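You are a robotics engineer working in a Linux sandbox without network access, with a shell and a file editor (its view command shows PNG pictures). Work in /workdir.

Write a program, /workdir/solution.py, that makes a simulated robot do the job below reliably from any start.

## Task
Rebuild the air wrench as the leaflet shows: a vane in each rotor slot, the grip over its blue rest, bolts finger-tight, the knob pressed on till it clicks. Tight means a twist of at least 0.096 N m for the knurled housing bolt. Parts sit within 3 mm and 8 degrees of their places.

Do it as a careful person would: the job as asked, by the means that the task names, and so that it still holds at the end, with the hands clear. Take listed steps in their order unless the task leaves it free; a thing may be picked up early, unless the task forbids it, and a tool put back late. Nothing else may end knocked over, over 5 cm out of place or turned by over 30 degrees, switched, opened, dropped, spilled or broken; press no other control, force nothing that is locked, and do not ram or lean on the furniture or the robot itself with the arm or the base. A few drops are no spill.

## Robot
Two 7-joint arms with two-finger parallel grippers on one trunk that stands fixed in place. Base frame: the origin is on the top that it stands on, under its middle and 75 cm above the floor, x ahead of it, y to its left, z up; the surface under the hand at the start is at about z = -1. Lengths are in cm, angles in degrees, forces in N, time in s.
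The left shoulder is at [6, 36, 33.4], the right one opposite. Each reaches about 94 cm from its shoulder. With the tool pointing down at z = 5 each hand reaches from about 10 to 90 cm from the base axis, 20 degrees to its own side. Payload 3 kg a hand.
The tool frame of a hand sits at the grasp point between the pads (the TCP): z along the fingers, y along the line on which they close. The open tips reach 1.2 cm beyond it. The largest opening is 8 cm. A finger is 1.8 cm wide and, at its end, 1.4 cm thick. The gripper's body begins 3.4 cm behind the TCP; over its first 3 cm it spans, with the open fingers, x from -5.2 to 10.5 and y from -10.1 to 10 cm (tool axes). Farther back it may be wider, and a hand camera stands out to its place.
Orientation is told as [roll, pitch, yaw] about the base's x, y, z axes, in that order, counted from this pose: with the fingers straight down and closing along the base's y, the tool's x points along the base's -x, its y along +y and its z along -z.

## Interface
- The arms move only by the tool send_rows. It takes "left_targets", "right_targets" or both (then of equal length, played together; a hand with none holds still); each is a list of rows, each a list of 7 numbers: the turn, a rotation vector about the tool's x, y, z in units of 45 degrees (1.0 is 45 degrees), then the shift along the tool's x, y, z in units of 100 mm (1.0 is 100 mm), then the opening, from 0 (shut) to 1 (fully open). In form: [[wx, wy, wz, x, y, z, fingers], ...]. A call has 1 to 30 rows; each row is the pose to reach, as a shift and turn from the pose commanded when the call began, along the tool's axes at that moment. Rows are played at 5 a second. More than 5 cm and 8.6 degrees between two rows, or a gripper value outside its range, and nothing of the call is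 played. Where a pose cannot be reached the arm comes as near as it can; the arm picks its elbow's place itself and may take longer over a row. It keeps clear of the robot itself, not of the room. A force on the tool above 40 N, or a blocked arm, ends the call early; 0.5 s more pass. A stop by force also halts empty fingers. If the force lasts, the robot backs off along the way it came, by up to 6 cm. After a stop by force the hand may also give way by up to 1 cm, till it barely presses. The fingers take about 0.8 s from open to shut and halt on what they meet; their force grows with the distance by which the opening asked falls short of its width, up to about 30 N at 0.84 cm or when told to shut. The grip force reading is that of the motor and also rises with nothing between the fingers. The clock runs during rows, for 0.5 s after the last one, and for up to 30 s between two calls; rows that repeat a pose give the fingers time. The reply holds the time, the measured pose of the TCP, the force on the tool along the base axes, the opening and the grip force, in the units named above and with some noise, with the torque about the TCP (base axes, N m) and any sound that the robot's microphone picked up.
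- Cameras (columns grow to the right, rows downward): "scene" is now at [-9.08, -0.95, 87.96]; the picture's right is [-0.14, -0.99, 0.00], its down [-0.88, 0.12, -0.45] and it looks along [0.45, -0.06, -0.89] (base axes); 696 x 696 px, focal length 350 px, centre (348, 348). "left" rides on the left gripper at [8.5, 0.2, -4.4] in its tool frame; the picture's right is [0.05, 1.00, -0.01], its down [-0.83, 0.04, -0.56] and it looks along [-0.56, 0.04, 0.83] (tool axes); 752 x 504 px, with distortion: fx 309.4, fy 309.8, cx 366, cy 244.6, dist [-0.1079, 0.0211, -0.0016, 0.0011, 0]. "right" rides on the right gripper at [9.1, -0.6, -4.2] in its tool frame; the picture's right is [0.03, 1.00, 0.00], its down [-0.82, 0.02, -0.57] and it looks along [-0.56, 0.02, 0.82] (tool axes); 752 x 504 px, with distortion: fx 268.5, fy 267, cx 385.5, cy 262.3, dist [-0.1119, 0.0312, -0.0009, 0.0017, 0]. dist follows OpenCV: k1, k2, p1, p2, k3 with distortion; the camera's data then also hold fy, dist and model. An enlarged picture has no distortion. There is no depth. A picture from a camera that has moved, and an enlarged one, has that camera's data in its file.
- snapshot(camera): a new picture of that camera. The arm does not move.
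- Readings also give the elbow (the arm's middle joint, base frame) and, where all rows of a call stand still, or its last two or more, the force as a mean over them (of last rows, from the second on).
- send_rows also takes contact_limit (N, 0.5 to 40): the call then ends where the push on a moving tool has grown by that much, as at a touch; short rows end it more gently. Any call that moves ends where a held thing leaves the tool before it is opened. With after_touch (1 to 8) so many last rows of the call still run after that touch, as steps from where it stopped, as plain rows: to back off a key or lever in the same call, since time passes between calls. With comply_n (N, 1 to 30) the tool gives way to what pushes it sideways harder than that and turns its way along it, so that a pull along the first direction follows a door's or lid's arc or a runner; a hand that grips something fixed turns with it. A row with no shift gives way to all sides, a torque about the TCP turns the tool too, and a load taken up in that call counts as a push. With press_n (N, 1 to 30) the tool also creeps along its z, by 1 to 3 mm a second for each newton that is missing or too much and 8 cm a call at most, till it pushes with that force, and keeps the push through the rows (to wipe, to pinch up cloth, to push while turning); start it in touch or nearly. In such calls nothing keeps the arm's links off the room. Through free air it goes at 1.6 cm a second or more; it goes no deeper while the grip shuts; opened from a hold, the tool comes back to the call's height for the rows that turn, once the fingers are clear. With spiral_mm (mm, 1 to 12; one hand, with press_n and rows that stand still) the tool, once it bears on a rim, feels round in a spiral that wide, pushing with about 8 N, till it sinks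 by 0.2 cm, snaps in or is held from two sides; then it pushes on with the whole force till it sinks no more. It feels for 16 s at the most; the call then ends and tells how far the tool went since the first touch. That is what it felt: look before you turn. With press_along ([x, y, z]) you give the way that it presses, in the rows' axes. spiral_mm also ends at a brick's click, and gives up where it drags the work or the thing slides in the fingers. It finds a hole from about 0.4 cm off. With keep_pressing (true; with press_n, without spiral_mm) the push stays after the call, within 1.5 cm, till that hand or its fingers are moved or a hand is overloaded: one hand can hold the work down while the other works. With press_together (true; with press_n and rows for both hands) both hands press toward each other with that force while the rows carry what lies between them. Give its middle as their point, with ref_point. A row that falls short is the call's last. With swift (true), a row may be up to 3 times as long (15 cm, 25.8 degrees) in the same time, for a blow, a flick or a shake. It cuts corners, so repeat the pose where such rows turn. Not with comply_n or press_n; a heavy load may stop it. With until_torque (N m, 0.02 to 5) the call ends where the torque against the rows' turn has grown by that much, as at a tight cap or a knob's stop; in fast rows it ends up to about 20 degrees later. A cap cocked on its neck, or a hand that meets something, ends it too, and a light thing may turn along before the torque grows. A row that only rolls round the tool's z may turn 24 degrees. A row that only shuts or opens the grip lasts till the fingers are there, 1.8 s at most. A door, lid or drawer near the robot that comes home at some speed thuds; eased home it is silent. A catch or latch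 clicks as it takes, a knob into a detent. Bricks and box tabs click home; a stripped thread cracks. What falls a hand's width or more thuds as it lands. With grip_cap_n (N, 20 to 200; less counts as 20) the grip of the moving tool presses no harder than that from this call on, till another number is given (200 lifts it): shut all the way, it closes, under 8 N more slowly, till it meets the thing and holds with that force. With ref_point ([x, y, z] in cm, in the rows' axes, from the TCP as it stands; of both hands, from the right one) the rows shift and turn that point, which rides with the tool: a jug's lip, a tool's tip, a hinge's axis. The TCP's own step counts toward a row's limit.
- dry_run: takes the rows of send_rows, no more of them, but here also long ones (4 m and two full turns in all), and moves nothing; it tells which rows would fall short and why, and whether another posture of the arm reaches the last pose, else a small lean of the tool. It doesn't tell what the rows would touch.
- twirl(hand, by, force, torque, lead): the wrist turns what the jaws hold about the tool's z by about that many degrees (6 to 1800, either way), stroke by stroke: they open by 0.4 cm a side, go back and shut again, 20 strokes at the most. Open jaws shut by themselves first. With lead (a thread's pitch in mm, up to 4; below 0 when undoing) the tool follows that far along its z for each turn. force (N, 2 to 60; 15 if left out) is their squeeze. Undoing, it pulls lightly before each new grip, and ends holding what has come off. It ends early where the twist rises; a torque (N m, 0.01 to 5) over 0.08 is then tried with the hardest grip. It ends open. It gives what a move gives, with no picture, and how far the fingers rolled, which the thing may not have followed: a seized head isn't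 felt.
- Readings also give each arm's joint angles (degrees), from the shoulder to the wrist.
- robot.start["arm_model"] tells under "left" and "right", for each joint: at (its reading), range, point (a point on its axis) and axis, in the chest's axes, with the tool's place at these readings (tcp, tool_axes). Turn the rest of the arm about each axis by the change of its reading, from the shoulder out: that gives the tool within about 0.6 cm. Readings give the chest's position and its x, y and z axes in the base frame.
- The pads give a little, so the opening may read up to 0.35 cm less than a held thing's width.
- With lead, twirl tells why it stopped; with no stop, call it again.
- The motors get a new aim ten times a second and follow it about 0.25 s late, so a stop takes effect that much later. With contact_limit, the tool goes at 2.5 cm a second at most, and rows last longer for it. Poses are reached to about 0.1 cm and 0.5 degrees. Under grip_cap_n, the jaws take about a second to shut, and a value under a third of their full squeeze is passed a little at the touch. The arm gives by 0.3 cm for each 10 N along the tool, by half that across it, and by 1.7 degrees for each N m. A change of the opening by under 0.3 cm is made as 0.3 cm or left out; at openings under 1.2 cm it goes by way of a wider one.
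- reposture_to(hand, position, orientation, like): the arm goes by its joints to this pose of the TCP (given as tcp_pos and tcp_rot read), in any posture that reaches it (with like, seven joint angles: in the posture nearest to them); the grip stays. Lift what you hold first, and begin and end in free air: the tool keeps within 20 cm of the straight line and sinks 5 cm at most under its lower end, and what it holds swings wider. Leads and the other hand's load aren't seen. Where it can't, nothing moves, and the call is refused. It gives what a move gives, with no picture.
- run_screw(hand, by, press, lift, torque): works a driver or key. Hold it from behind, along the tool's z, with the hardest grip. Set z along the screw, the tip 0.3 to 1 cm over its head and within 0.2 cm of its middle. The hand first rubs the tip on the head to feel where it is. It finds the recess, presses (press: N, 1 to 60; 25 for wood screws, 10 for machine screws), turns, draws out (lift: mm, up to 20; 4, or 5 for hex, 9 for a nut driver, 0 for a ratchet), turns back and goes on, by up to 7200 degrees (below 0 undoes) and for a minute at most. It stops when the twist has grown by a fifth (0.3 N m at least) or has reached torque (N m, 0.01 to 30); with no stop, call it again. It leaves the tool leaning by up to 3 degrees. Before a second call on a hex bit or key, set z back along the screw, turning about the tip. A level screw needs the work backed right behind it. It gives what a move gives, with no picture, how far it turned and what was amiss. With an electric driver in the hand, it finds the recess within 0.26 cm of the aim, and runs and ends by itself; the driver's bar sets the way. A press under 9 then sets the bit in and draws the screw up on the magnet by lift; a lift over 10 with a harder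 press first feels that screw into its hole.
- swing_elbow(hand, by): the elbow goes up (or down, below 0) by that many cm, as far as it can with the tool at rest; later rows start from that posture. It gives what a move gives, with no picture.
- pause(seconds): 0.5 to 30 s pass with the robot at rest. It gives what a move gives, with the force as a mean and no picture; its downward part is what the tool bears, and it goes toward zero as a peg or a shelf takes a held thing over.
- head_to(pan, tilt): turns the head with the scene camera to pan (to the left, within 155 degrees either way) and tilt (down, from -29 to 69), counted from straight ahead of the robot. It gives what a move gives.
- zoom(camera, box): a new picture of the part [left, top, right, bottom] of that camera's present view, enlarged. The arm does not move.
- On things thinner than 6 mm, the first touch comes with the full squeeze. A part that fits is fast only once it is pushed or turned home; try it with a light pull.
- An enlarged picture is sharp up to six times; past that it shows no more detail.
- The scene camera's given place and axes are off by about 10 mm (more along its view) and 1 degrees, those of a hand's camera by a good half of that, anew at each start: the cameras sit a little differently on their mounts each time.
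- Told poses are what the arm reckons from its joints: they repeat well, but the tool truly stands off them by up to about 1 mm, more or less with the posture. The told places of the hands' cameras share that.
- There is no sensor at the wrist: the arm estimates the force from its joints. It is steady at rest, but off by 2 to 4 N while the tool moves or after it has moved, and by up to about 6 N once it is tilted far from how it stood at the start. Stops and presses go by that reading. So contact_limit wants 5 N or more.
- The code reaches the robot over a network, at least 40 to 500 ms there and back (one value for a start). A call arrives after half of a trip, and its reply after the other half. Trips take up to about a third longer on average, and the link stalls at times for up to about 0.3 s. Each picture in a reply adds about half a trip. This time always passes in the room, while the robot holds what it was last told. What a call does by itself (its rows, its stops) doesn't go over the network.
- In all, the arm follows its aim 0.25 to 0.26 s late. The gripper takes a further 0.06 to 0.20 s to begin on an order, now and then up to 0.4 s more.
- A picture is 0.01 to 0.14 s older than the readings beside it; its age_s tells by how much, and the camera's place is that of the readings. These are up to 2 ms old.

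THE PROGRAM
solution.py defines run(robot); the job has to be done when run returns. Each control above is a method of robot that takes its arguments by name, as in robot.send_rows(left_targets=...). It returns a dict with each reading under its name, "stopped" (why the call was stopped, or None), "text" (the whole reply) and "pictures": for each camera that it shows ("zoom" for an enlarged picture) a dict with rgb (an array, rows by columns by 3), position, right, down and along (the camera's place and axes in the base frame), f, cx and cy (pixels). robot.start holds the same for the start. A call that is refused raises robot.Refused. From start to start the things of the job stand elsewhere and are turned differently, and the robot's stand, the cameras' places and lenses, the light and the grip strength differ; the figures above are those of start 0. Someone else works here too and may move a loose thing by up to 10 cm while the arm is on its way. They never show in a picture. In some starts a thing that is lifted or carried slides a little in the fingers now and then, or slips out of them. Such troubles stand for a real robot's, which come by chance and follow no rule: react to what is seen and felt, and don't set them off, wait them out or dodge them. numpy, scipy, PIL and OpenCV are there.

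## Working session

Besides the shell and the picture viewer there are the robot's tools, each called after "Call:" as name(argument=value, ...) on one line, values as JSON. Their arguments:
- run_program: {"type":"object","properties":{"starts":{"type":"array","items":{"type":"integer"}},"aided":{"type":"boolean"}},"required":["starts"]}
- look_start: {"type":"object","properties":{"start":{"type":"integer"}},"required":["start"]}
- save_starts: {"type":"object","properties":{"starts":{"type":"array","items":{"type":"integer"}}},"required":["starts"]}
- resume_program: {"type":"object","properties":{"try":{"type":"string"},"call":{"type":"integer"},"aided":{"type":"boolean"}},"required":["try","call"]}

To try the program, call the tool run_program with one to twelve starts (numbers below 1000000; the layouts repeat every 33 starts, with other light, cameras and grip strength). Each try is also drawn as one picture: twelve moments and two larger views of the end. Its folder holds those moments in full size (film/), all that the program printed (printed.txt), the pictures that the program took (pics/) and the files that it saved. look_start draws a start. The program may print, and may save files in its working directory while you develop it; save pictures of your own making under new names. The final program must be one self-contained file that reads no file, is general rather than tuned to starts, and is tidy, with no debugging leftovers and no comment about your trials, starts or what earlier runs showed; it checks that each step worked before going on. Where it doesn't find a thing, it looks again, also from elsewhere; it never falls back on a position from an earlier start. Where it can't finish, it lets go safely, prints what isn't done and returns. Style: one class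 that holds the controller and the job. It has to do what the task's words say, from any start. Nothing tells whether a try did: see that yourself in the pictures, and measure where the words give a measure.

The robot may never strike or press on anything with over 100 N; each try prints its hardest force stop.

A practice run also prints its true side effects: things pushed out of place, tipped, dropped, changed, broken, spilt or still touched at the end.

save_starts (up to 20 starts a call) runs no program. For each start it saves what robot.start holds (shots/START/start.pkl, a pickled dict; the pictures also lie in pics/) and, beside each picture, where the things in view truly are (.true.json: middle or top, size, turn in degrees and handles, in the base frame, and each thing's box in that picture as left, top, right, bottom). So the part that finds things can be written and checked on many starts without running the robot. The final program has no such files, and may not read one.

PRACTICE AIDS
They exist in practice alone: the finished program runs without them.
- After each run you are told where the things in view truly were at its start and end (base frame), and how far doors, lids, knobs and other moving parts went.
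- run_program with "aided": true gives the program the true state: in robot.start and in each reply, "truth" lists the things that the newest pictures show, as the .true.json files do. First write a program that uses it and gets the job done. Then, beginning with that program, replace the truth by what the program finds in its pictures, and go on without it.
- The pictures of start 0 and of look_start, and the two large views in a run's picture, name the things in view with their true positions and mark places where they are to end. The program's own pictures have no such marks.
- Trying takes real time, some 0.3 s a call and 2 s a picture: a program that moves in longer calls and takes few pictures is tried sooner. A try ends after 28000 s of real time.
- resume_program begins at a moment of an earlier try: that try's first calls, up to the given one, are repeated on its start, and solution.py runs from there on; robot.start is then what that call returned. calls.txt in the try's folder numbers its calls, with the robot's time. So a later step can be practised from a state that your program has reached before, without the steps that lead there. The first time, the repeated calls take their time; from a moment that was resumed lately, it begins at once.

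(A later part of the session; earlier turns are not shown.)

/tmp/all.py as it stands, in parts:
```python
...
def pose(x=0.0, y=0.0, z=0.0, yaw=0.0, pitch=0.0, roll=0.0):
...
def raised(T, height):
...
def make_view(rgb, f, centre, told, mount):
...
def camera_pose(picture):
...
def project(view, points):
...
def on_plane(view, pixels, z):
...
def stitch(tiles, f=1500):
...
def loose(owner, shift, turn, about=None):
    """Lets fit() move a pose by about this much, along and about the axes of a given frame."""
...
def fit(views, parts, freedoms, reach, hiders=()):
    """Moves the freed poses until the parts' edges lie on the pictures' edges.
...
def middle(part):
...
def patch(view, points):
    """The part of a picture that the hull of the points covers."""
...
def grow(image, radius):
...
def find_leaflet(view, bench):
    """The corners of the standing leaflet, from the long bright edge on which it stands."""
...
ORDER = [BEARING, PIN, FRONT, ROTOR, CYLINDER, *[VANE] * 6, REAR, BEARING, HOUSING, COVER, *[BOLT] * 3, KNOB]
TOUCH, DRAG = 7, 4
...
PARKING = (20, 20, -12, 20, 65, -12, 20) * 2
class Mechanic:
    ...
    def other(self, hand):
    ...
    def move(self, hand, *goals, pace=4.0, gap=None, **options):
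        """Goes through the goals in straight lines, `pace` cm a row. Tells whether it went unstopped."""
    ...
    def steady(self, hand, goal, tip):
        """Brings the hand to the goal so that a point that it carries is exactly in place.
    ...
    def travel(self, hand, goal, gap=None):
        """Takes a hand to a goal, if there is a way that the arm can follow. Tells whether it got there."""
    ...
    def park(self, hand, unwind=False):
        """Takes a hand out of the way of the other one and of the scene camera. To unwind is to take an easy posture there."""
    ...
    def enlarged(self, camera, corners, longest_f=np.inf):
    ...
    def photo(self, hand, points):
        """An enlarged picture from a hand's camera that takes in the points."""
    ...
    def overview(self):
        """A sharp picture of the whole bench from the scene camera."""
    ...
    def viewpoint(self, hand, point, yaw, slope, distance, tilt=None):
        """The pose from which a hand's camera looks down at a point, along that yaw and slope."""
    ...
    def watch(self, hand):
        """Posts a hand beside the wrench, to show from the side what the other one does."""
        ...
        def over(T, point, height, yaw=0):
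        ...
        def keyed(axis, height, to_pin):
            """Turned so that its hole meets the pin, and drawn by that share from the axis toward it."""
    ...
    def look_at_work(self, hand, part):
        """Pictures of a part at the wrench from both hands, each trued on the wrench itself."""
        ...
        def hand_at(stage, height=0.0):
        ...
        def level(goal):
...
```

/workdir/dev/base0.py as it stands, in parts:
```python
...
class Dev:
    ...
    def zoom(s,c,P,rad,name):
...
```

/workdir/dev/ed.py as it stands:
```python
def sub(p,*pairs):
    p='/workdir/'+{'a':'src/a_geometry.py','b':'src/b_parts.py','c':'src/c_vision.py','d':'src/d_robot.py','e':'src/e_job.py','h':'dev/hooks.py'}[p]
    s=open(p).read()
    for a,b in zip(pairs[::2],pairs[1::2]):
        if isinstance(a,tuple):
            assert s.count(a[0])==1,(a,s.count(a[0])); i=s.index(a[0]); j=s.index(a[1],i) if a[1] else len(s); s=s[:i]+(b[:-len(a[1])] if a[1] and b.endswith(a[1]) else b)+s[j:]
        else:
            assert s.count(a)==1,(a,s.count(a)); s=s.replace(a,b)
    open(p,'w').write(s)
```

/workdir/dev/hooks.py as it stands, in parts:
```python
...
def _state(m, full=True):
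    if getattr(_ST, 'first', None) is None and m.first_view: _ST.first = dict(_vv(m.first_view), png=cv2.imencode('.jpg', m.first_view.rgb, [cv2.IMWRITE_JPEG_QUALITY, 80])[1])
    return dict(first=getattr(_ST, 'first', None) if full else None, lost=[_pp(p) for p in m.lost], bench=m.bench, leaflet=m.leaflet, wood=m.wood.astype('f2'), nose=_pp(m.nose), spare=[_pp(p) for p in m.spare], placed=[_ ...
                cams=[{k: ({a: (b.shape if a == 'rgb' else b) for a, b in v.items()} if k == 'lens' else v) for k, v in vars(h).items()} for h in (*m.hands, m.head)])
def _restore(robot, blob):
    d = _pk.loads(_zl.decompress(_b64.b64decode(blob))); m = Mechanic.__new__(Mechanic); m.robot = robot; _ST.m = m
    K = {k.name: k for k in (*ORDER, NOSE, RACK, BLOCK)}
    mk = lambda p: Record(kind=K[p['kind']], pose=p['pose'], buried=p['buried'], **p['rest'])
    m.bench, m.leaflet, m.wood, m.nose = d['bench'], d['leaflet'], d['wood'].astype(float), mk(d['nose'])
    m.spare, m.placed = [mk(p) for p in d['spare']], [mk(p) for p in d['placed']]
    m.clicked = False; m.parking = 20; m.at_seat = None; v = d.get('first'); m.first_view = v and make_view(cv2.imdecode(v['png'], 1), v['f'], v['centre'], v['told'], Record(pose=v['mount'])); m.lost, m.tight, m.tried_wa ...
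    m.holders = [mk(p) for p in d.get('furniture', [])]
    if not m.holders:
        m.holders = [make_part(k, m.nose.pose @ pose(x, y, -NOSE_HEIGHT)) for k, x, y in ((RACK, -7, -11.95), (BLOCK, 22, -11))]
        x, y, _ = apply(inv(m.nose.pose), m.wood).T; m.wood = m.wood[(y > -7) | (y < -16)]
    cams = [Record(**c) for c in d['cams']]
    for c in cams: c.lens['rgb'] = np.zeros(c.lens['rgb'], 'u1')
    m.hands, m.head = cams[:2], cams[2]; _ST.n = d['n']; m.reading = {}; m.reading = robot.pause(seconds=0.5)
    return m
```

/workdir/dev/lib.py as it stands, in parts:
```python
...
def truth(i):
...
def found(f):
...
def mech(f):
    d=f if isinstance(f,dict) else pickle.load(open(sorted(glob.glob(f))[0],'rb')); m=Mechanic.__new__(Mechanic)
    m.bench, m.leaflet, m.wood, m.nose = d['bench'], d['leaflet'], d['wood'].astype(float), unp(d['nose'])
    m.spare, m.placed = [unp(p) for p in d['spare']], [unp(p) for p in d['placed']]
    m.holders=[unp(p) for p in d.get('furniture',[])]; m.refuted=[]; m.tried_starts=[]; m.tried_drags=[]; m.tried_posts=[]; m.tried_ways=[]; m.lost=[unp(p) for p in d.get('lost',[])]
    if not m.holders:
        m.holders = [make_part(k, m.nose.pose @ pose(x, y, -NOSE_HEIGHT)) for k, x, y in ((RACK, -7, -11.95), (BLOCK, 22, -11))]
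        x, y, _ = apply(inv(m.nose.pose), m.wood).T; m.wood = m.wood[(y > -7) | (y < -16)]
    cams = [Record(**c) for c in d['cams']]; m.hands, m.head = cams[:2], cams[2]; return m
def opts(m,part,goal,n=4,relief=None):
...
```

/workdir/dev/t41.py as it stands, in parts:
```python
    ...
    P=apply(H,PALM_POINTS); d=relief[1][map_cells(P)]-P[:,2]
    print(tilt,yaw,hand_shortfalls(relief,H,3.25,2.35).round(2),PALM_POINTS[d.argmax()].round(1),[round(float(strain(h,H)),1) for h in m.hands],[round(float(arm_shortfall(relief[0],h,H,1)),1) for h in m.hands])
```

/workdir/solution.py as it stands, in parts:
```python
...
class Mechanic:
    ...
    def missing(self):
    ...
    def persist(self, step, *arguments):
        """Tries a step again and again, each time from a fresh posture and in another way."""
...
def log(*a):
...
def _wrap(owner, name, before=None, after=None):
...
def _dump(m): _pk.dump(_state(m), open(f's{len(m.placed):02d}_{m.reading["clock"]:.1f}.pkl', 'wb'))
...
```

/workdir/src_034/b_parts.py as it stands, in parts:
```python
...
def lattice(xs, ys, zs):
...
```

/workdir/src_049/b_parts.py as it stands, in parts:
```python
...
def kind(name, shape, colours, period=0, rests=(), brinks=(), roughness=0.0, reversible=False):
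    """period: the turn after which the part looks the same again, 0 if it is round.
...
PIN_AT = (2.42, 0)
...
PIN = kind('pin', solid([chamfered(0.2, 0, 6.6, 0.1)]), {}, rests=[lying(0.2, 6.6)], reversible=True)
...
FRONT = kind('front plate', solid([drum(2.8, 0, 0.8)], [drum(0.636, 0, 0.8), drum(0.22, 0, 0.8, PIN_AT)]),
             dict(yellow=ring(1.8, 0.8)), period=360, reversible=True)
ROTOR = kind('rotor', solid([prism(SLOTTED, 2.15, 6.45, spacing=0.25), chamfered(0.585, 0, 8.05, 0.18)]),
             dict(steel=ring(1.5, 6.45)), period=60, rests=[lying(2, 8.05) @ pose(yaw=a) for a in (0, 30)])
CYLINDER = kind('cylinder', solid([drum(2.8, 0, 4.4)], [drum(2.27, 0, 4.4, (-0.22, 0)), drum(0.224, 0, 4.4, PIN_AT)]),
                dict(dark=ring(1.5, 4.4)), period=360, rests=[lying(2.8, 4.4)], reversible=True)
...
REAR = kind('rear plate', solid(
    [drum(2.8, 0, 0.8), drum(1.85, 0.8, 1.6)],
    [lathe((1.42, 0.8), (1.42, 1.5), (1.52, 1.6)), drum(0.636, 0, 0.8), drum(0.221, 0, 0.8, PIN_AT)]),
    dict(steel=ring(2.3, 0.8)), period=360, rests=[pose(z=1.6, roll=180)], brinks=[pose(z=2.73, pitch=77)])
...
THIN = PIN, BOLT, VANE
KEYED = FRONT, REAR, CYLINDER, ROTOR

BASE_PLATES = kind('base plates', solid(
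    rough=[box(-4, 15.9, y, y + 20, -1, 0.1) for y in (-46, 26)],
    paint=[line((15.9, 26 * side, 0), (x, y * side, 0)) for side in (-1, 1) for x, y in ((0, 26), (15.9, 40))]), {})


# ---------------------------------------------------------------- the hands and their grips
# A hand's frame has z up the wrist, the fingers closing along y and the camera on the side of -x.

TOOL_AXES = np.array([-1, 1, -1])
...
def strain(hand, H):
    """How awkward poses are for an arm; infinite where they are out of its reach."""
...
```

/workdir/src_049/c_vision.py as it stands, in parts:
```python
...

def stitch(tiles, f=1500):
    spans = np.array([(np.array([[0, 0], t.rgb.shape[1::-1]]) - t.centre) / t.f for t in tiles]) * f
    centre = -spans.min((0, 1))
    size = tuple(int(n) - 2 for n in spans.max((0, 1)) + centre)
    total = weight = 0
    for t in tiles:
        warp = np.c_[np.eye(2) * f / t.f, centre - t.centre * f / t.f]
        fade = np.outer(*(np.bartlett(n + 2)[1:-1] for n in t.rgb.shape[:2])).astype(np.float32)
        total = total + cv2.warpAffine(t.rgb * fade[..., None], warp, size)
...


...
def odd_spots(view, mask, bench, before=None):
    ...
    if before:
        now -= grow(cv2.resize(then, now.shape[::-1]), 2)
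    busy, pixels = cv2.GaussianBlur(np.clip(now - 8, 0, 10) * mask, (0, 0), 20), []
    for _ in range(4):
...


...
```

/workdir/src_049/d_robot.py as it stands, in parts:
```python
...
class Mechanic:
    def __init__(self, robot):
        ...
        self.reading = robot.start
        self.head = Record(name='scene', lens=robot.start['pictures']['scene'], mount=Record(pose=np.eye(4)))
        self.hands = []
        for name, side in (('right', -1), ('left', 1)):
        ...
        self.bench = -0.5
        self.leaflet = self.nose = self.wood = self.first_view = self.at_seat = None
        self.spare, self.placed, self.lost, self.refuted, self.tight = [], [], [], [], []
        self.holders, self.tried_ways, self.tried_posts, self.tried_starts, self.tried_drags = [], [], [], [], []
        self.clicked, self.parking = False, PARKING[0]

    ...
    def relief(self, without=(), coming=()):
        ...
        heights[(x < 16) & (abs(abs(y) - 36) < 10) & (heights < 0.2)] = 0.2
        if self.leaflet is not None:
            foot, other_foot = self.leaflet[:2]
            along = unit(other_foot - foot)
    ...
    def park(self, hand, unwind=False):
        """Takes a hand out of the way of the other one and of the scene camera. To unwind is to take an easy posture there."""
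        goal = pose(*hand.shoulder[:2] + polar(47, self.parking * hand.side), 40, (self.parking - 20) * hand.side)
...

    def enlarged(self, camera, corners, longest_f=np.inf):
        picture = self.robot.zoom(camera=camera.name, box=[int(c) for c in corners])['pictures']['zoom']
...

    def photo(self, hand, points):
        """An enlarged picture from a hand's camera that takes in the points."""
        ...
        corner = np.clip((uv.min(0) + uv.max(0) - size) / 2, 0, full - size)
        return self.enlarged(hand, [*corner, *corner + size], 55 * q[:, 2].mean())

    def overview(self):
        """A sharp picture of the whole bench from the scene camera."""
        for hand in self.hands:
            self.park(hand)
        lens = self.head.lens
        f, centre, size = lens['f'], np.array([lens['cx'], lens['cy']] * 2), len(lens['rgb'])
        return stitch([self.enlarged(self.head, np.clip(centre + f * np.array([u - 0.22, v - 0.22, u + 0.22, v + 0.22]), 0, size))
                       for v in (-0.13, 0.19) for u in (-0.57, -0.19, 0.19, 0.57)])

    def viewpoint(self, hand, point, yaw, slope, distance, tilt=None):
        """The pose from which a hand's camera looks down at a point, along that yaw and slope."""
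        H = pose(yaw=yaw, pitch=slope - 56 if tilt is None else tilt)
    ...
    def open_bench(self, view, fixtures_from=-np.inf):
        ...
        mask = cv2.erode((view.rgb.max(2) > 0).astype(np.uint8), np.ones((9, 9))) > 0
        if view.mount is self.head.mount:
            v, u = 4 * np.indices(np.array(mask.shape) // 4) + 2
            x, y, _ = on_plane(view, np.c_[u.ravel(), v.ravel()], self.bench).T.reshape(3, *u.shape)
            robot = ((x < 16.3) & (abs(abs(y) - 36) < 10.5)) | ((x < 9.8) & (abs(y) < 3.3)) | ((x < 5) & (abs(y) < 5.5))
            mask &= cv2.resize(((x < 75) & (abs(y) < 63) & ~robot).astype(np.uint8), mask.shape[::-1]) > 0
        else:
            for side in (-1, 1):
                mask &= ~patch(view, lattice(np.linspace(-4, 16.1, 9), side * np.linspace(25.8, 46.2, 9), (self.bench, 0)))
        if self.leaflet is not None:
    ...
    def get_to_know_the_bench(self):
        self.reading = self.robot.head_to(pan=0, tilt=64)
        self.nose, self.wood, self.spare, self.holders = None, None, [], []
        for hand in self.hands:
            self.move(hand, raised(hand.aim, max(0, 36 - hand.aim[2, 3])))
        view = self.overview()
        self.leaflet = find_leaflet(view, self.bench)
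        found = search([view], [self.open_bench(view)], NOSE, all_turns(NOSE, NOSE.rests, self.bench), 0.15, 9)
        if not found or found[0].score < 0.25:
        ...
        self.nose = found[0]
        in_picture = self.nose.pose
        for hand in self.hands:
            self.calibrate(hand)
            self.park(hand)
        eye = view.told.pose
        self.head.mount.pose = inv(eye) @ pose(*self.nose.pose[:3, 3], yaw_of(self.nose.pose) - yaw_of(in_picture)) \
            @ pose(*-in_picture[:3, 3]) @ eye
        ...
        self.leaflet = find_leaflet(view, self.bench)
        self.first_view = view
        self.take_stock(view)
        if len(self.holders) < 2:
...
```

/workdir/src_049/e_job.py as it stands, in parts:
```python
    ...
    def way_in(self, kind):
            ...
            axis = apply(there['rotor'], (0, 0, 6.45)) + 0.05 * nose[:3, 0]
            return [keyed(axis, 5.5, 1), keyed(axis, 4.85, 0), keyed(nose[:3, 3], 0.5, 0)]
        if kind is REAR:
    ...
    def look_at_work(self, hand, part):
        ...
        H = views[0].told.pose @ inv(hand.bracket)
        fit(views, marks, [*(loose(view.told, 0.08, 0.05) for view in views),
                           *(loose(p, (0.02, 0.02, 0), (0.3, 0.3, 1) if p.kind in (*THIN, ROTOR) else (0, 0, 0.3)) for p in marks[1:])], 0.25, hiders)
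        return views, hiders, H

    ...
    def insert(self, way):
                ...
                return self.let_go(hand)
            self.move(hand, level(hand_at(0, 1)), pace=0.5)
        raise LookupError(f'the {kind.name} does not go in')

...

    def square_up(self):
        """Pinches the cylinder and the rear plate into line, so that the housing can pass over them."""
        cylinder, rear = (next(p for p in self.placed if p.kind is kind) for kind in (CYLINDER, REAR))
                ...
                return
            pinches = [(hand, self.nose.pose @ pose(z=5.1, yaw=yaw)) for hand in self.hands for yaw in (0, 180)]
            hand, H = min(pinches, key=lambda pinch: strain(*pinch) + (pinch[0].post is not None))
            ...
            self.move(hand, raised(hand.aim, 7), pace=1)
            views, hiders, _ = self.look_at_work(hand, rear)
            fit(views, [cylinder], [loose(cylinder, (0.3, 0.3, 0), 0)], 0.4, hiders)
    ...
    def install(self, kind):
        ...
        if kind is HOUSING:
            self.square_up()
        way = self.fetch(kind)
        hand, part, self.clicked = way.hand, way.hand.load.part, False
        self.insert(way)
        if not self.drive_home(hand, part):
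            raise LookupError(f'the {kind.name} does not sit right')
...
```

```bash
cd /workdir/dev; cat > e25.py <<'E'
from ed import sub
sub('b', ("BASE_PLATES = kind(", "\n\n# ---------------------------------------------------------------- the hands"), "")
sub('b', "KEYED = FRONT, REAR, CYLINDER, ROTOR\n\n\n\n", "KEYED = FRONT, REAR, CYLINDER, ROTOR\n\n\n")
sub('c', "def stitch(tiles, f=1500):", "def stitch(tiles, f):",
 "        now -= grow(cv2.resize(then, now.shape[::-1]), 2)\n",
 """        corners = [project(v, lattice((0, 70), (-50, 50), bench + 2)).astype(np.float32) for v in (before, view)]
        now -= grow(cv2.warpPerspective(then, cv2.getPerspectiveTransform(*corners), now.shape[::-1]), 3)
""")
sub('d', "        self.head = Record(name='scene', lens=robot.start['pictures']['scene'], mount=Record(pose=np.eye(4)))\n", "",
 "self.wood = self.first_view = self.at_seat = None", "self.wood = self.lookout = self.first_view = self.at_seat = None",
 "out of the way of the other one and of the scene camera. To", "out of the way of the other one. To",
 ("    def enlarged(", "    def photo("), "",
 "        return self.enlarged(hand, [*corner, *corner + size], 55 * q[:, 2].mean())\n",
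 """        picture = self.robot.zoom(camera=hand.name, box=[int(c) for c in (*corner, *corner + size)])['pictures']['zoom']
        scale = min(1.0, 55 * q[:, 2].mean() / picture['f'])
        rgb = cv2.resize(picture['rgb'], None, fx=scale, fy=scale, interpolation=cv2.INTER_AREA)
        centre = scale * picture['cx'] - 0.5, scale * picture['cy'] - 0.5
        return make_view(rgb, scale * picture['f'], centre, camera_pose(picture), hand.mount)
""",
 ("    def overview(", "    def viewpoint("), '''    def overview(self):
        """A sharp picture of the whole bench, from a hand held high over its middle."""
        for hand in self.hands:
            self.park(hand)
        if not self.travel(self.lookout, self.viewpoint(self.lookout, (43, 0, 0), 0, 74, 72)):
            raise LookupError('the hand did not get up over the bench')
        tiles = [self.photo(self.lookout, lattice((x - 13, x + 13), (y - 21, y + 21), 0)) for x in (11, 35, 59) for y in (-42, 0, 42)]
        self.park(self.lookout)
        return stitch(tiles, 1100)

''',
 ("        if view.mount is self.head.mount:", "        if self.leaflet is not None:\n            mask"),
 """        v, u = 4 * np.indices(np.array(mask.shape) // 4) + 2
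        x, y, _ = on_plane(view, np.c_[u.ravel(), v.ravel()], self.bench).T.reshape(3, *u.shape)
        mast = ((x < 9.8) & (abs(y) < 3.3)) | ((x < 5) & (abs(y) < 5.5))
        mask &= cv2.resize(((x < 75) & (abs(y) < 66) & ~mast).astype(np.uint8), mask.shape[::-1]) > 0
        for side in (-1, 1):
            mask &= ~patch(view, lattice(np.linspace(-4, 16.1, 9), side * np.linspace(25.8, 46.2, 9), (self.bench, 0)))
""",
 "        self.reading = self.robot.head_to(pan=0, tilt=64)\n", "        self.lookout = self.other(self.lookout)\n",
 "        view = self.overview()\n        self.leaflet", "        view = self.first_view = self.overview()\n        self.leaflet",
 "        in_picture = self.nose.pose\n", "",
 ("        eye = view.told.pose\n", "        self.leaflet = find_leaflet(view, self.bench)\n        self.first_view"), "",
 "        self.first_view = view\n", "")
sub('e', "keyed(axis, 4.85, 0), keyed(nose[:3, 3], 0.5, 0)]", "keyed(axis, 4.85, 0), raised(nose, 0.5)]",
 ("        fit(views, marks, [*(loose(view.told, 0.08", "        return views, hiders, H"),
 """        play = [loose(p, (0.02, 0.02, 0) if p.kind is not PIN else 0, (0.3, 0.3, 1) if p.kind in (*THIN, ROTOR) else (0, 0, 0.3))
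                for p in marks[1:]]
        fit(views, marks, [*(loose(view.told, 0.08, 0.05) for view in views), *play], 0.25, hiders)
""",
 "    def square_up(self):\n", '''    def pinch(self, T, opening, gap=0):
        """Closes the fingers of the handier hand about a pose at the wrench, and lifts them off again. Returns that hand."""
        pinches = [(hand, T @ pose(yaw=yaw)) for hand in self.hands for yaw in (0, 180)]
        hand, H = min(pinches, key=lambda pinch: strain(*pinch) + (pinch[0].post is not None))
        self.watch(self.other(hand))
        if self.travel(hand, raised(H, 5), gap=opening) and self.move(hand, H, pace=0.5, contact_limit=TOUCH):
            self.steady(hand, H, H[:3, 3])
            self.move(hand, hand.aim, gap=gap)
        self.move(hand, hand.aim, gap=opening)
        self.move(hand, raised(hand.aim, 7), pace=1)
        return hand

    def right_pin(self):
        """Pinches the pin upright, in case it has been pushed over. With the rotor in, one finger has to pass the shaft."""
        nose, pin = self.nose.pose, self.placed[ORDER.index(PIN)]
        middle_x, gap = (0, 2 * PIN_AT[0] + 0.3) if self.placed[-1].kind is ROTOR else (PIN_AT[0], 0)
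        self.pinch(nose @ pose(3.1, 0, 6.2), 5)
        hand = self.pinch(nose @ pose(middle_x, 0, 6.2, 90), 8, gap)
        pin.pose = nose @ pose(*PIN_AT, -1.1)
        views, hiders, _ = self.look_at_work(hand, pin)
        fit(views, [pin], [loose(pin, 0, 1)], 0.3, hiders)

    def square_up(self):
''',
 ("            pinches = [(hand, self.nose.pose @ pose(z=5.1", "            views, hiders, _ = self.look_at_work(hand, rear)"),
 "            hand = self.pinch(raised(self.nose.pose, 5.1), 7.2)\n",
 "            self.square_up()\n", """            self.square_up()
        if kind in (FRONT, ROTOR, CYLINDER) and self.balked and not any(map(self.on_the_wrench, self.spare)):
            self.right_pin()
        self.balked = False
""",
 "            self.move(hand, level(hand_at(0, 1)), pace=0.5)\n", "            self.balked = True\n            self.move(hand, level(hand_at(0, 1)), pace=0.5)\n")
sub('d', "self.clicked, self.parking = False, PARKING[0]", "self.clicked, self.balked, self.parking = False, False, PARKING[0]")
sub('h', "for h in (*m.hands, m.head)])", "for h in m.hands])", "m.hands, m.head = cams[:2], cams[2];", "m.hands = cams[:2]; m.lookout = m.hands[0]; m.balked = False;")
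E
python3 e25.py; sed -i 's/m.hands, m.head = cams\[:2\], cams\[2\]; return m/m.hands = cams[:2]; return m/' lib.py; sed -n '1,30p' ../src/b_parts.py; grep -n "enlarged" hooks.py ../src/*.py; grep -n "find_parts" -A6 hooks.py | cut -c1-330; cat x8.py
```

```text
# ---------------------------------------------------------------- the parts

def chamfered(radius, low, high, chamfer, at=(0, 0)):
    ends = radius - chamfer
    return lathe((ends, low), (radius, low + abs(chamfer)), (radius, high - abs(chamfer)), (ends, high), at=at)


def drum(radius, low, high, at=(0, 0)):
    return lathe((radius, low), (radius, high), at=at)


def ring(radius, z):
    return circle(radius, z)[::2, :3]


def lying(radius, length):
    return pose(-length / 2, 0, radius, pitch=90)


def kind(name, shape, colours, period=0, rests=(), brinks=(), roughness=0.0, reversible=False):
    """period: the turn after which the part looks the same again, 0 if it is round.

    rests: how it may lie when it is not upright. brinks: poses on edge from which it falls upright.
    """
    return Record(name=name, shape=shape, colours=colours, period=period, rests=[np.eye(4), *rests], brinks=brinks,
                  roughness=roughness, reversible=reversible, height=shape.skin[:, 2].max())


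hooks.py:73:_wrap(Mechanic, 'enlarged', after=lambda v, *a: _ST.tolds.append(v.told.pose))
../src/d_robot.py:206:        """An enlarged picture from a hand's camera that takes in the points."""
59:    log('find_parts', len(wanted), fallen and fallen['kind'], ' '.join(f'{p.kind.name[:3]}{fm(p.pose, 1)}{p.score:.2f}' for p in r)); _save('find', views, r)
60-    _pk.dump(([_vv(v) for v in views], [np.packbits(m) for m in masks], [k.name for k in wanted], bench, fallen), open(f'f{_ST.n:04d}.pkl', 'wb'))
61:_wrap(None, 'find_parts', after=_parts_after)
62-_wrap(Mechanic, 'calibrate', after=lambda r, b, s, h: log('calibrated', h.name, fd(h.mount.pose), 'nose', fm(s.nose.pose, 3), round(s.nose.support, 2)))
63-_wrap(Mechanic, '__init__', after=lambda r, b, s, robot: setattr(_ST, 'm', s))
64-def _dump(m): _pk.dump(_state(m), open(f's{len(m.placed):02d}_{m.reading["clock"]:.1f}.pkl', 'wb'))
65-_wrap(Mechanic, 'install', before=lambda s, k: (log('=====', k.name, len(s.placed), 'wall', round(_time.time() - _ST.t0)), _dump(s)))
66-_wrap(Mechanic, 'plan', after=lambda w, b, s, p, g, **k: log('fine' if k else 'plan', p.kind.name, fm(p.pose), *((w.hand.name, f'cost {w.cost:.1f} w{w.grip.width} pick', fm(w.pick, 1), 'put', fm(w.put, 1), f'lift {w.lift:.2f}') if w else ['NONE'])))
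67-_wrap(Mechanic, 'photo', after=lambda v, b, s, h, p: setattr(_ST, 'views', [*getattr(_ST, 'views', []), v][-2:]))
def _test(m):
    global PARKING
    PARKING = PARKING[:6]
    m.persist(m.install, ORDER[len(m.placed)])
```

```bash
cd /workdir/dev; python3 - <<'E'
from ed import sub
sub('e', "pose(3.1, 0, 6.2)", "pose(2.9, 0, 6.2)", "self.balked = True", "self.balked = kind is not PIN")
sub('h', "_wrap(Mechanic, 'enlarged',", "_wrap(Mechanic, 'photo',")
E
cat > x13.py <<'E'
def _test(m):
    global PARKING
    PARKING = PARKING[:3]
    old = m.scan_spot; count = []
    def scan_spot(*a):
        count.append(1)
        if len(count) <= 3: old(*a)
    m.scan_spot = scan_spot
    m.persist(m.get_to_know_the_bench)
    log('MISSING', [k.name for k in m.missing()], 'leaflet', m.leaflet[:2].round(1).tolist())
    _dump(m)
E
python3 build.py x13.py; python3 -c "
import py_compile; py_compile.compile('/workdir/solution.py')"
```

```text
2264 lines
```

Call:
run_program(starts=[20,9])

```text
start 20: the program ran to its end; ended at 288 s after 127 calls; force stops 0; side effects: none; picture: runs/051_start20/film.png
truly, at the start (base frame, cm): motor bearing middle [29.1, -7.8, 0.3], turned -49.0 degrees; brass front plate middle [14.2, 16.0, 0.3], turned -92.0 degrees; slotted rotor middle [17.8, -38.5, 4.0], turned -135.0 degrees; rotor vane middle [26.7, 5.2, 2.7], turned -6.0 degrees; rotor vane middle [26.4, 1.8, 2.7], turned -6.0 degrees; rotor vane middle [26.0, -1.7, 2.7], turned -6.0 degrees; rotor vane middle [25.6, -5.2, 2.7], turned -6.0 degrees; rotor vane middle [25.3, -8.7, 2.7], turned -6.0 degrees; rotor vane middle [25.4, -14.2, 2.7], turned -9.0 degrees; silver rear plate middle [45.7, 15.2, 0.7], turned 32.0 degrees; motor bearing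 middle [40.4, 29.4, 0.3], turned 123.0 degrees; teal wrench housing middle [47.6, -45.6, 2.7], turned -107.0 degrees; black back cover middle [47.9, -28.8, 1.2], turned 2.0 degrees; knurled housing bolt middle [23.7, -34.0, 4.8], turned -96.0 degrees; knurled housing bolt middle [23.3, -38.0, 4.8], turned -96.0 degrees; knurled housing bolt middle [22.9, -41.9, 4.8], turned -96.0 degrees
truly, at the end (base frame, cm): motor bearing middle [29.1, -7.8, 0.3], turned -49.0 degrees; dowel pin middle [24.0, -29.9, 3.2], turned -96.0 degrees; brass front plate middle [14.2, 16.0, 0.3], turned -92.0 degrees; slotted rotor middle [17.8, -38.5, 4.0], turned -135.0 degrees; dark motor cylinder middle [18.6, 6.0, 2.1], turned -33.0 degrees; rotor vane middle [26.7, 5.2, 2.7], turned -6.0 degrees; rotor vane middle [26.4, 1.8, 2.7], turned -6.0 degrees; rotor vane middle [26.0, -1.7, 2.7], turned -6.0 degrees; rotor vane middle [25.6, -5.2, 2.7], turned -6.0 degrees; rotor vane middle [25.3, -8.7, 2.7], turned -6.0 degrees; rotor vane middle [25.4, -14.2, 2.7], turned -9.0 degrees; silver rear plate middle [45.7, 15.2, 0.7], turned 32.0 degrees; motor bearing middle [40.4, 29.4, 0.3], turned 123.0 degrees; teal wrench housing middle [47.6, -45.6, 2.7], turned -107.0 degrees; black back cover middle [47.9, -28.8, 1.2], turned 2.0 degrees; knurled housing bolt middle [23.7, -34.0, 4.8], turned -96.0 degrees

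start 9: the program ran to its end; ended at 178 s after 107 calls; force stops 0; side effects: none; picture: runs/051_start9/film.png
truly, at the start (base frame, cm): motor bearing middle [43.6, 7.6, 0.4], turned -84.0 degrees; brass front plate middle [43.3, -0.8, 0.4], turned 132.0 degrees; slotted rotor middle [20.7, -31.2, 4.0], turned 125.0 degrees; dark motor cylinder middle [35.8, 16.0, 2.2], turned 59.0 degrees; silver rear plate middle [23.5, 7.4, 0.8], turned 115.0 degrees; motor bearing middle [10.7, 18.0, 0.4], turned 148.0 degrees; teal wrench housing middle [45.9, -43.2, 3.3], turned -48.0 degrees; black back cover middle [49.3, -22.2, 1.3], turned -29.0 degrees; knurled housing bolt middle [29.6, -44.4, 4.9], turned -83.0 degrees; knurled housing bolt middle [30.0, -48.4, 4.9], turned -83.0 degrees; knurled housing bolt middle [30.5, -52.4, 4.9], turned -83.0 degrees; red power knob middle [39.9, 21.8, 0.8], turned 160.0 degrees; leaflet middle [65.2, -13.7, 13.8], turned -86.0 degrees
truly, at the end (base frame, cm): motor bearing middle [43.6, 7.6, 0.4], turned -84.0 degrees; brass front plate middle [43.3, -0.8, 0.4], turned 132.0 degrees; slotted rotor middle [20.7, -31.2, 4.0], turned 125.0 degrees; dark motor cylinder middle [35.8, 16.0, 2.2], turned 59.0 degrees; silver rear plate middle [23.5, 7.4, 0.8], turned 115.0 degrees; motor bearing middle [10.7, 18.0, 0.4], turned 148.0 degrees; teal wrench housing middle [45.9, -43.2, 3.3], turned -48.0 degrees; black back cover middle [49.3, -22.2, 1.3], turned -29.0 degrees; knurled housing bolt middle [29.6, -44.4, 4.9], turned -83.0 degrees; knurled housing bolt middle [30.0, -48.4, 4.9], turned -83.0 degrees; knurled housing bolt middle [30.5, -52.4, 4.9], turned -83.0 degrees; red power knob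 middle [39.9, 21.8, 0.8], turned 160.0 degrees
```

```bash
cd /workdir/dev; for s in 20 9; do cut -c1-560 ../runs/051_start$s/log.txt; ls ../runs/051_start$s | tr '\n' ' '; done; f=$(ls ../runs/051_start20/f*.pkl | head -1); python3 - <<E
from lib import *
ims=[]
for s in (20,9):
    vs,ms,*_=found(sorted(glob.glob(f'/workdir/runs/051_start{s}/f*.pkl'))[0])
    im=vs[0].rgb[...,::-1].copy(); print(im.shape); c,_=cv2.findContours(ms[0].astype('u1'),cv2.RETR_LIST,cv2.CHAIN_APPROX_NONE); cv2.drawContours(im,c,-1,(0,255,0),1)
    ims.append(cv2.resize(im,(1600,int(1600*im.shape[0]/im.shape[1])),interpolation=cv2.INTER_AREA))
cv2.imwrite('/workdir/pics/t.png',np.vstack(ims))
E
```

```text
[40 76s] calibrated right (0.03,-0.48,-0.78|-0.1,0.2,-0.3) nose (36.975,-11.755,6.056|y-96.0 l0.0) 0.79
[62 126s] calibrated left (-0.48,-0.09,0.54|-0.4,-0.3,0.2) nose (37.037,-11.666,5.978|y-96.2 l0.0) 0.78
[65 136s] find_parts 9 None hou(45.8,-52.3,0.4|y-106.9 l10.0)0.74 cov(47.5,-29.0,-0.1|y2.6 l0.2)0.50 cyl(18.6,5.9,-0.1|y-130.8 l0.1)0.41 fro(14.2,15.9,-0.1|y-92.2 l0.2)0.74 rea(45.7,15.1,-0.1|y32.0 l0.3)0.76 bea(40.4,29.3,-0.1|y-0.0 l0.2)0.75 bea(29.1,-7.9,-0.1|y-0.0 l0.2)0.67 kno(43.0,4.0,-0.1|y-0.0 l0.1)0.55 rot(17.8,-38.7,-0.1|y15.6 l0.4)0.58
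[65 136s] find_parts 2 None blo(23.8,-32.5,-0.1|y84.0 l0.3)0.73 rac(25.8,-3.5,-0.1|y83.9 l0.7)0.66
[80 182s] find_parts 4 block bol(23.6,-33.9,-0.1|y0.4 l1.2)0.50 bol(22.8,-41.8,-0.1|y3.6 l1.7)0.46 bol(23.2,-37.9,-0.1|y0.3 l1.4)0.44 pin(24.0,-30.0,-0.0|y0.1 l1.4)0.47
[94 213s] find_parts 6 rack van(25.3,-14.1,0.5|y-161.2 l0.3)0.46 van(25.3,-8.6,0.5|y-5.5 l0.8)0.44 van(26.0,-1.7,0.5|y-2.9 l0.1)0.35 van(26.7,5.1,0.5|y171.6 l2.1)0.31 van(26.4,1.7,0.5|y177.5 l0.8)0.30
[112 248s] find_parts 9 None hou(45.7,-52.2,0.4|y-107.0 l10.0)0.76 cov(47.5,-29.0,-0.1|y1.9 l0.2)0.51 cyl(18.6,6.0,-0.1|y-33.3 l0.2)0.70 fro(14.2,15.9,-0.1|y-92.0 l0.3)0.73 rea(45.7,15.1,-0.1|y31.9 l0.3)0.77 bea(40.4,29.3,-0.1|y0.0 l0.1)0.72 bea(29.1,-7.9,-0.1|y0.0 l0.2)0.68 kno(43.0,4.0,-0.1|y-0.0 l0.1)0.54 rot(17.8,-38.7,-0.1|y15.6 l0.5)0.55
[127 286s] find_parts 1 rack van(25.5,-5.3,0.5|y173.7 l0.4)0.44
[127 286s] MISSING [] leaflet [[56.2, -32.5, -0.1], [56.8, 10.2, -0.1]]
[127 286s] END wall 200 cpu 49
calls.txt f0065.pkl f0080.pkl f0094.pkl f0112.pkl f0127.pkl film film.png log.txt o0065_find.jpg o0080_find.jpg o0094_find.jpg o0112_find.jpg o0127_find.jpg pics printed.txt s00_286.2.pkl solution.py [39 55s] calibrated right (0.95,-0.43,0.27|0.3,-0.1,-0.0) nose (37.533,-19.719,6.057|y-83.2 l0.0) 0.76
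[61 94s] calibrated left (-0.41,-0.27,-0.38|0.2,0.3,0.0) nose (37.533,-19.720,6.072|y-83.3 l0.0) 0.8
[64 103s] find_parts 9 None hou(50.0,-47.7,0.5|y-47.5 l5.6)0.34 cov(48.8,-22.1,-0.0|y91.3 l0.6)0.46 cyl(35.7,16.0,-0.0|y60.1 l0.6)0.61 fro(43.2,-0.8,0.0|y131.8 l0.2)0.62 rea(23.5,7.4,0.0|y115.3 l0.1)0.66 bea(10.6,17.9,0.0|y-0.0 l0.0)0.56 bea(43.5,7.6,-0.0|y-0.0 l0.1)0.48 kno(39.8,21.8,0.0|y-0.0 l0.1)0.44 rot(20.6,-31.2,-0.0|y35.1 l0.3)0.45
[64 103s] find_parts 2 None blo(29.2,-42.9,0.0|y96.9 l0.1)0.65 rac(24.7,-14.2,0.0|y96.8 l1.6)0.64
[75 129s] find_parts 4 block bol(29.9,-48.3,0.0|y-0.2 l1.9)0.51 bol(29.4,-44.3,0.0|y-0.2 l2.2)0.48 bol(30.4,-52.3,-0.0|y-0.6 l1.8)0.44 pin(28.7,-40.3,0.0|y0.1 l1.8)0.32
[89 152s] find_parts 6 rack van(25.4,-19.4,0.6|y6.7 l0.4)0.47 van(25.0,-15.9,0.6|y4.8 l0.1)0.43 van(24.6,-12.4,0.6|y5.5 l0.4)0.39 van(24.2,-9.0,0.6|y9.4 l0.3)0.38 van(23.7,-5.5,0.5|y7.0 l0.2)0.33 van(25.7,-23.1,0.5|y-13.9 l1.5)0.28
[107 178s] find_parts 9 None hou(50.0,-47.9,-0.1|y-48.1 l0.1)0.73 cov(48.8,-22.1,-0.0|y91.3 l0.5)0.45 cyl(35.7,15.9,-0.0|y59.2 l0.7)0.60 fro(43.2,-0.9,0.0|y132.0 l0.1)0.60 rea(23.5,7.4,0.0|y114.6 l0.2)0.66 bea(10.7,17.9,0.0|y-0.0 l0.0)0.54 bea(43.5,7.6,-0.0|y-0.0 l0.1)0.50 kno(39.9,21.8,0.0|y-0.0 l0.1)0.42 rot(20.6,-31.2,0.0|y34.7 l0.3)0.48
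[107 178s] MISSING [] leaflet [[56.3, -37.4, 0.0], [53.1, 8.0, 0.0]]
[107 178s] END wall 148 cpu 47
calls.txt f0064.pkl f0075.pkl f0089.pkl f0107.pkl film film.png log.txt o0064_find.jpg o0075_find.jpg o0089_find.jpg o0107_find.jpg pics printed.txt s00_178.2.pkl solution.py (1367, 2446, 3)
(1414, 2312, 3)
```

View /workdir/pics/t.png

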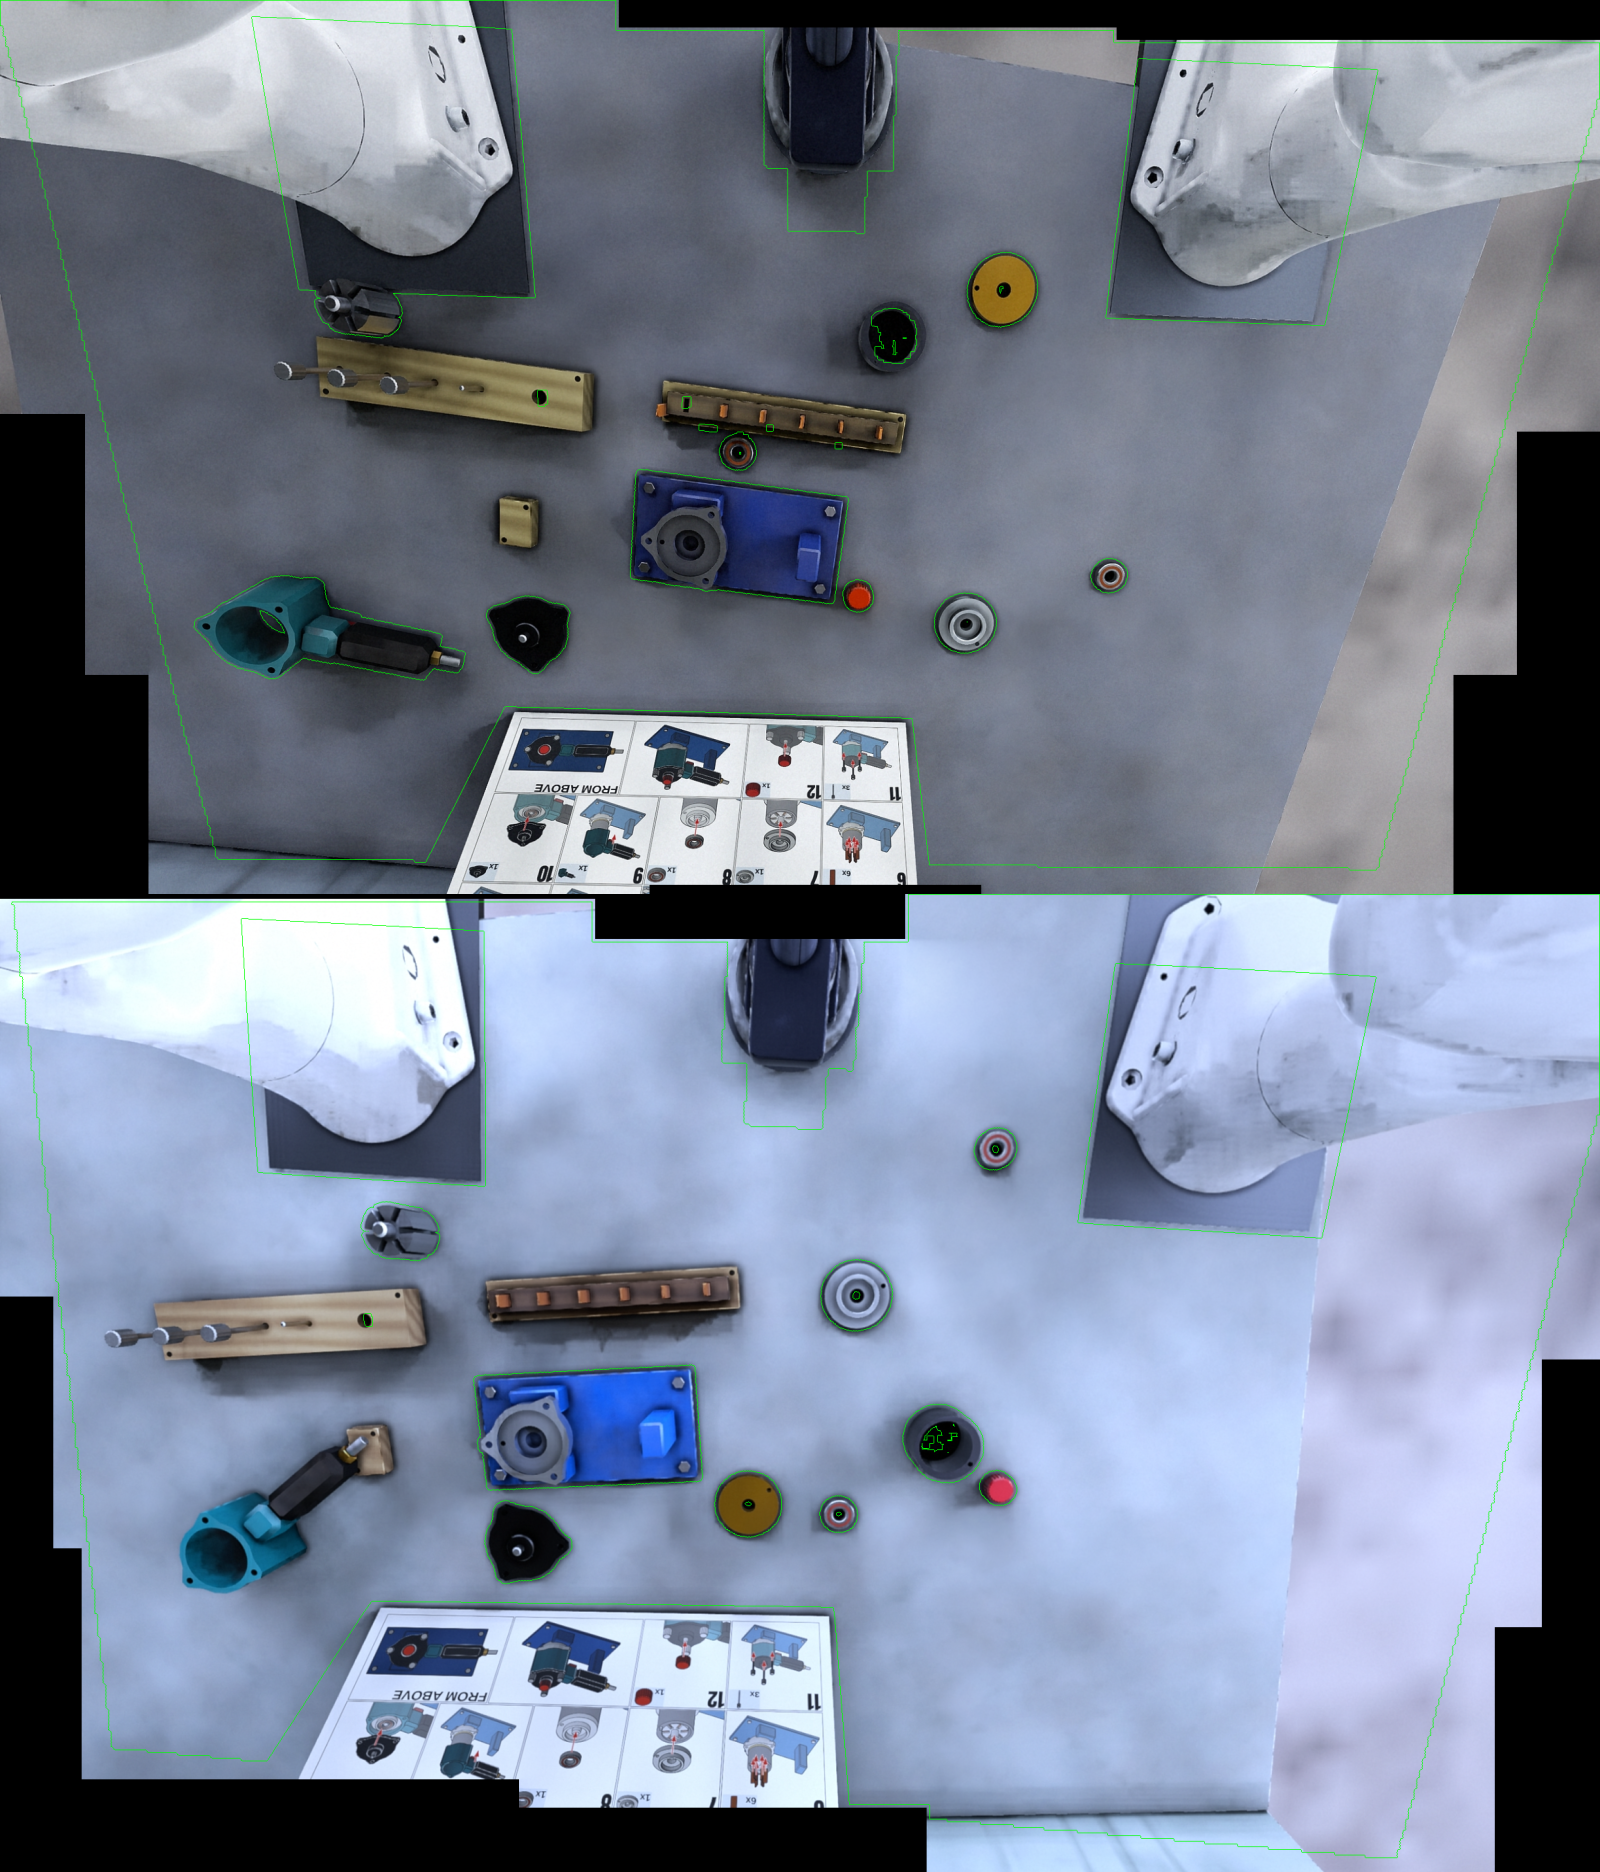

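```bash
cd /workdir/dev; python3 - <<'E'
from ed import sub
sub('c', "cv2.warpAffine(t.rgb * fade[..., None], warp, size)", "cv2.warpAffine(np.maximum(t.rgb, 1) * fade[..., None], warp, size)",
 "def stitch(tiles, f):\n", 'def stitch(tiles, f):\n    """Joins pictures taken from one pose. Only what none of them shows is quite black."""\n')
sub('d', "        mast = ((x < 9.8) & (abs(y) < 3.3)) | ((x < 5) & (abs(y) < 5.5))\n", "        mast = (x < 6) & (abs(y) < 5.5)\n",
 "((x < 75) & (abs(y) < 66) & ~mast)", "((x > -3) & (x < 75) & (abs(y) < 70) & ~mast)",
 "lattice((x - 13, x + 13), (y - 21, y + 21), 0)) for x in (11, 35, 59) for y in (-42, 0, 42)]",
 "lattice((x - 10, x + 10), (y - 17, y + 17), 0))\n                 for x in range(7, 62, 18) for y in range(-51, 52, 34)]")
E
python3 build.py x13.py; python3 - <<'E'
from lib import *
import os
P=[]
for d in glob.glob('/workdir/shots/*'):
    for t in truth(d.split('/')[-1]):
        c=t['centre']
        if abs(c[1])>50 or c[0]<12: P.append((int(d.split('/')[-1])%33,t['name'][-10:],round(c[0]),round(c[1])))
print(sorted(set(P)))
E
```

```text
2266 lines
[(0, 'ront plate', 12, 20), (1, 'tted rotor', 7, -15), (3, 'or bearing', 10, 16), (3, 'power knob', 42, 54), (5, 'or bearing', 4, 18), (8, 'rear plate', 11, 9), (9, 'or bearing', 11, 18), (9, 'using bolt', 30, -52), (15, 'rear plate', 7, 12), (16, 'rear plate', 9, 14), (19, 'rear plate', 9, -7), (21, 'or bearing', 11, 13), (21, 'rear plate', 11, -6), (22, 'back cover', 5, -16), (22, 'rear plate', 40, 57), (23, 'or bearing', 9, 17), (25, 'tted rotor', 10, -19), (26, 'back cover', 49, -58), (26, 'using bolt', 27, -54)]
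```

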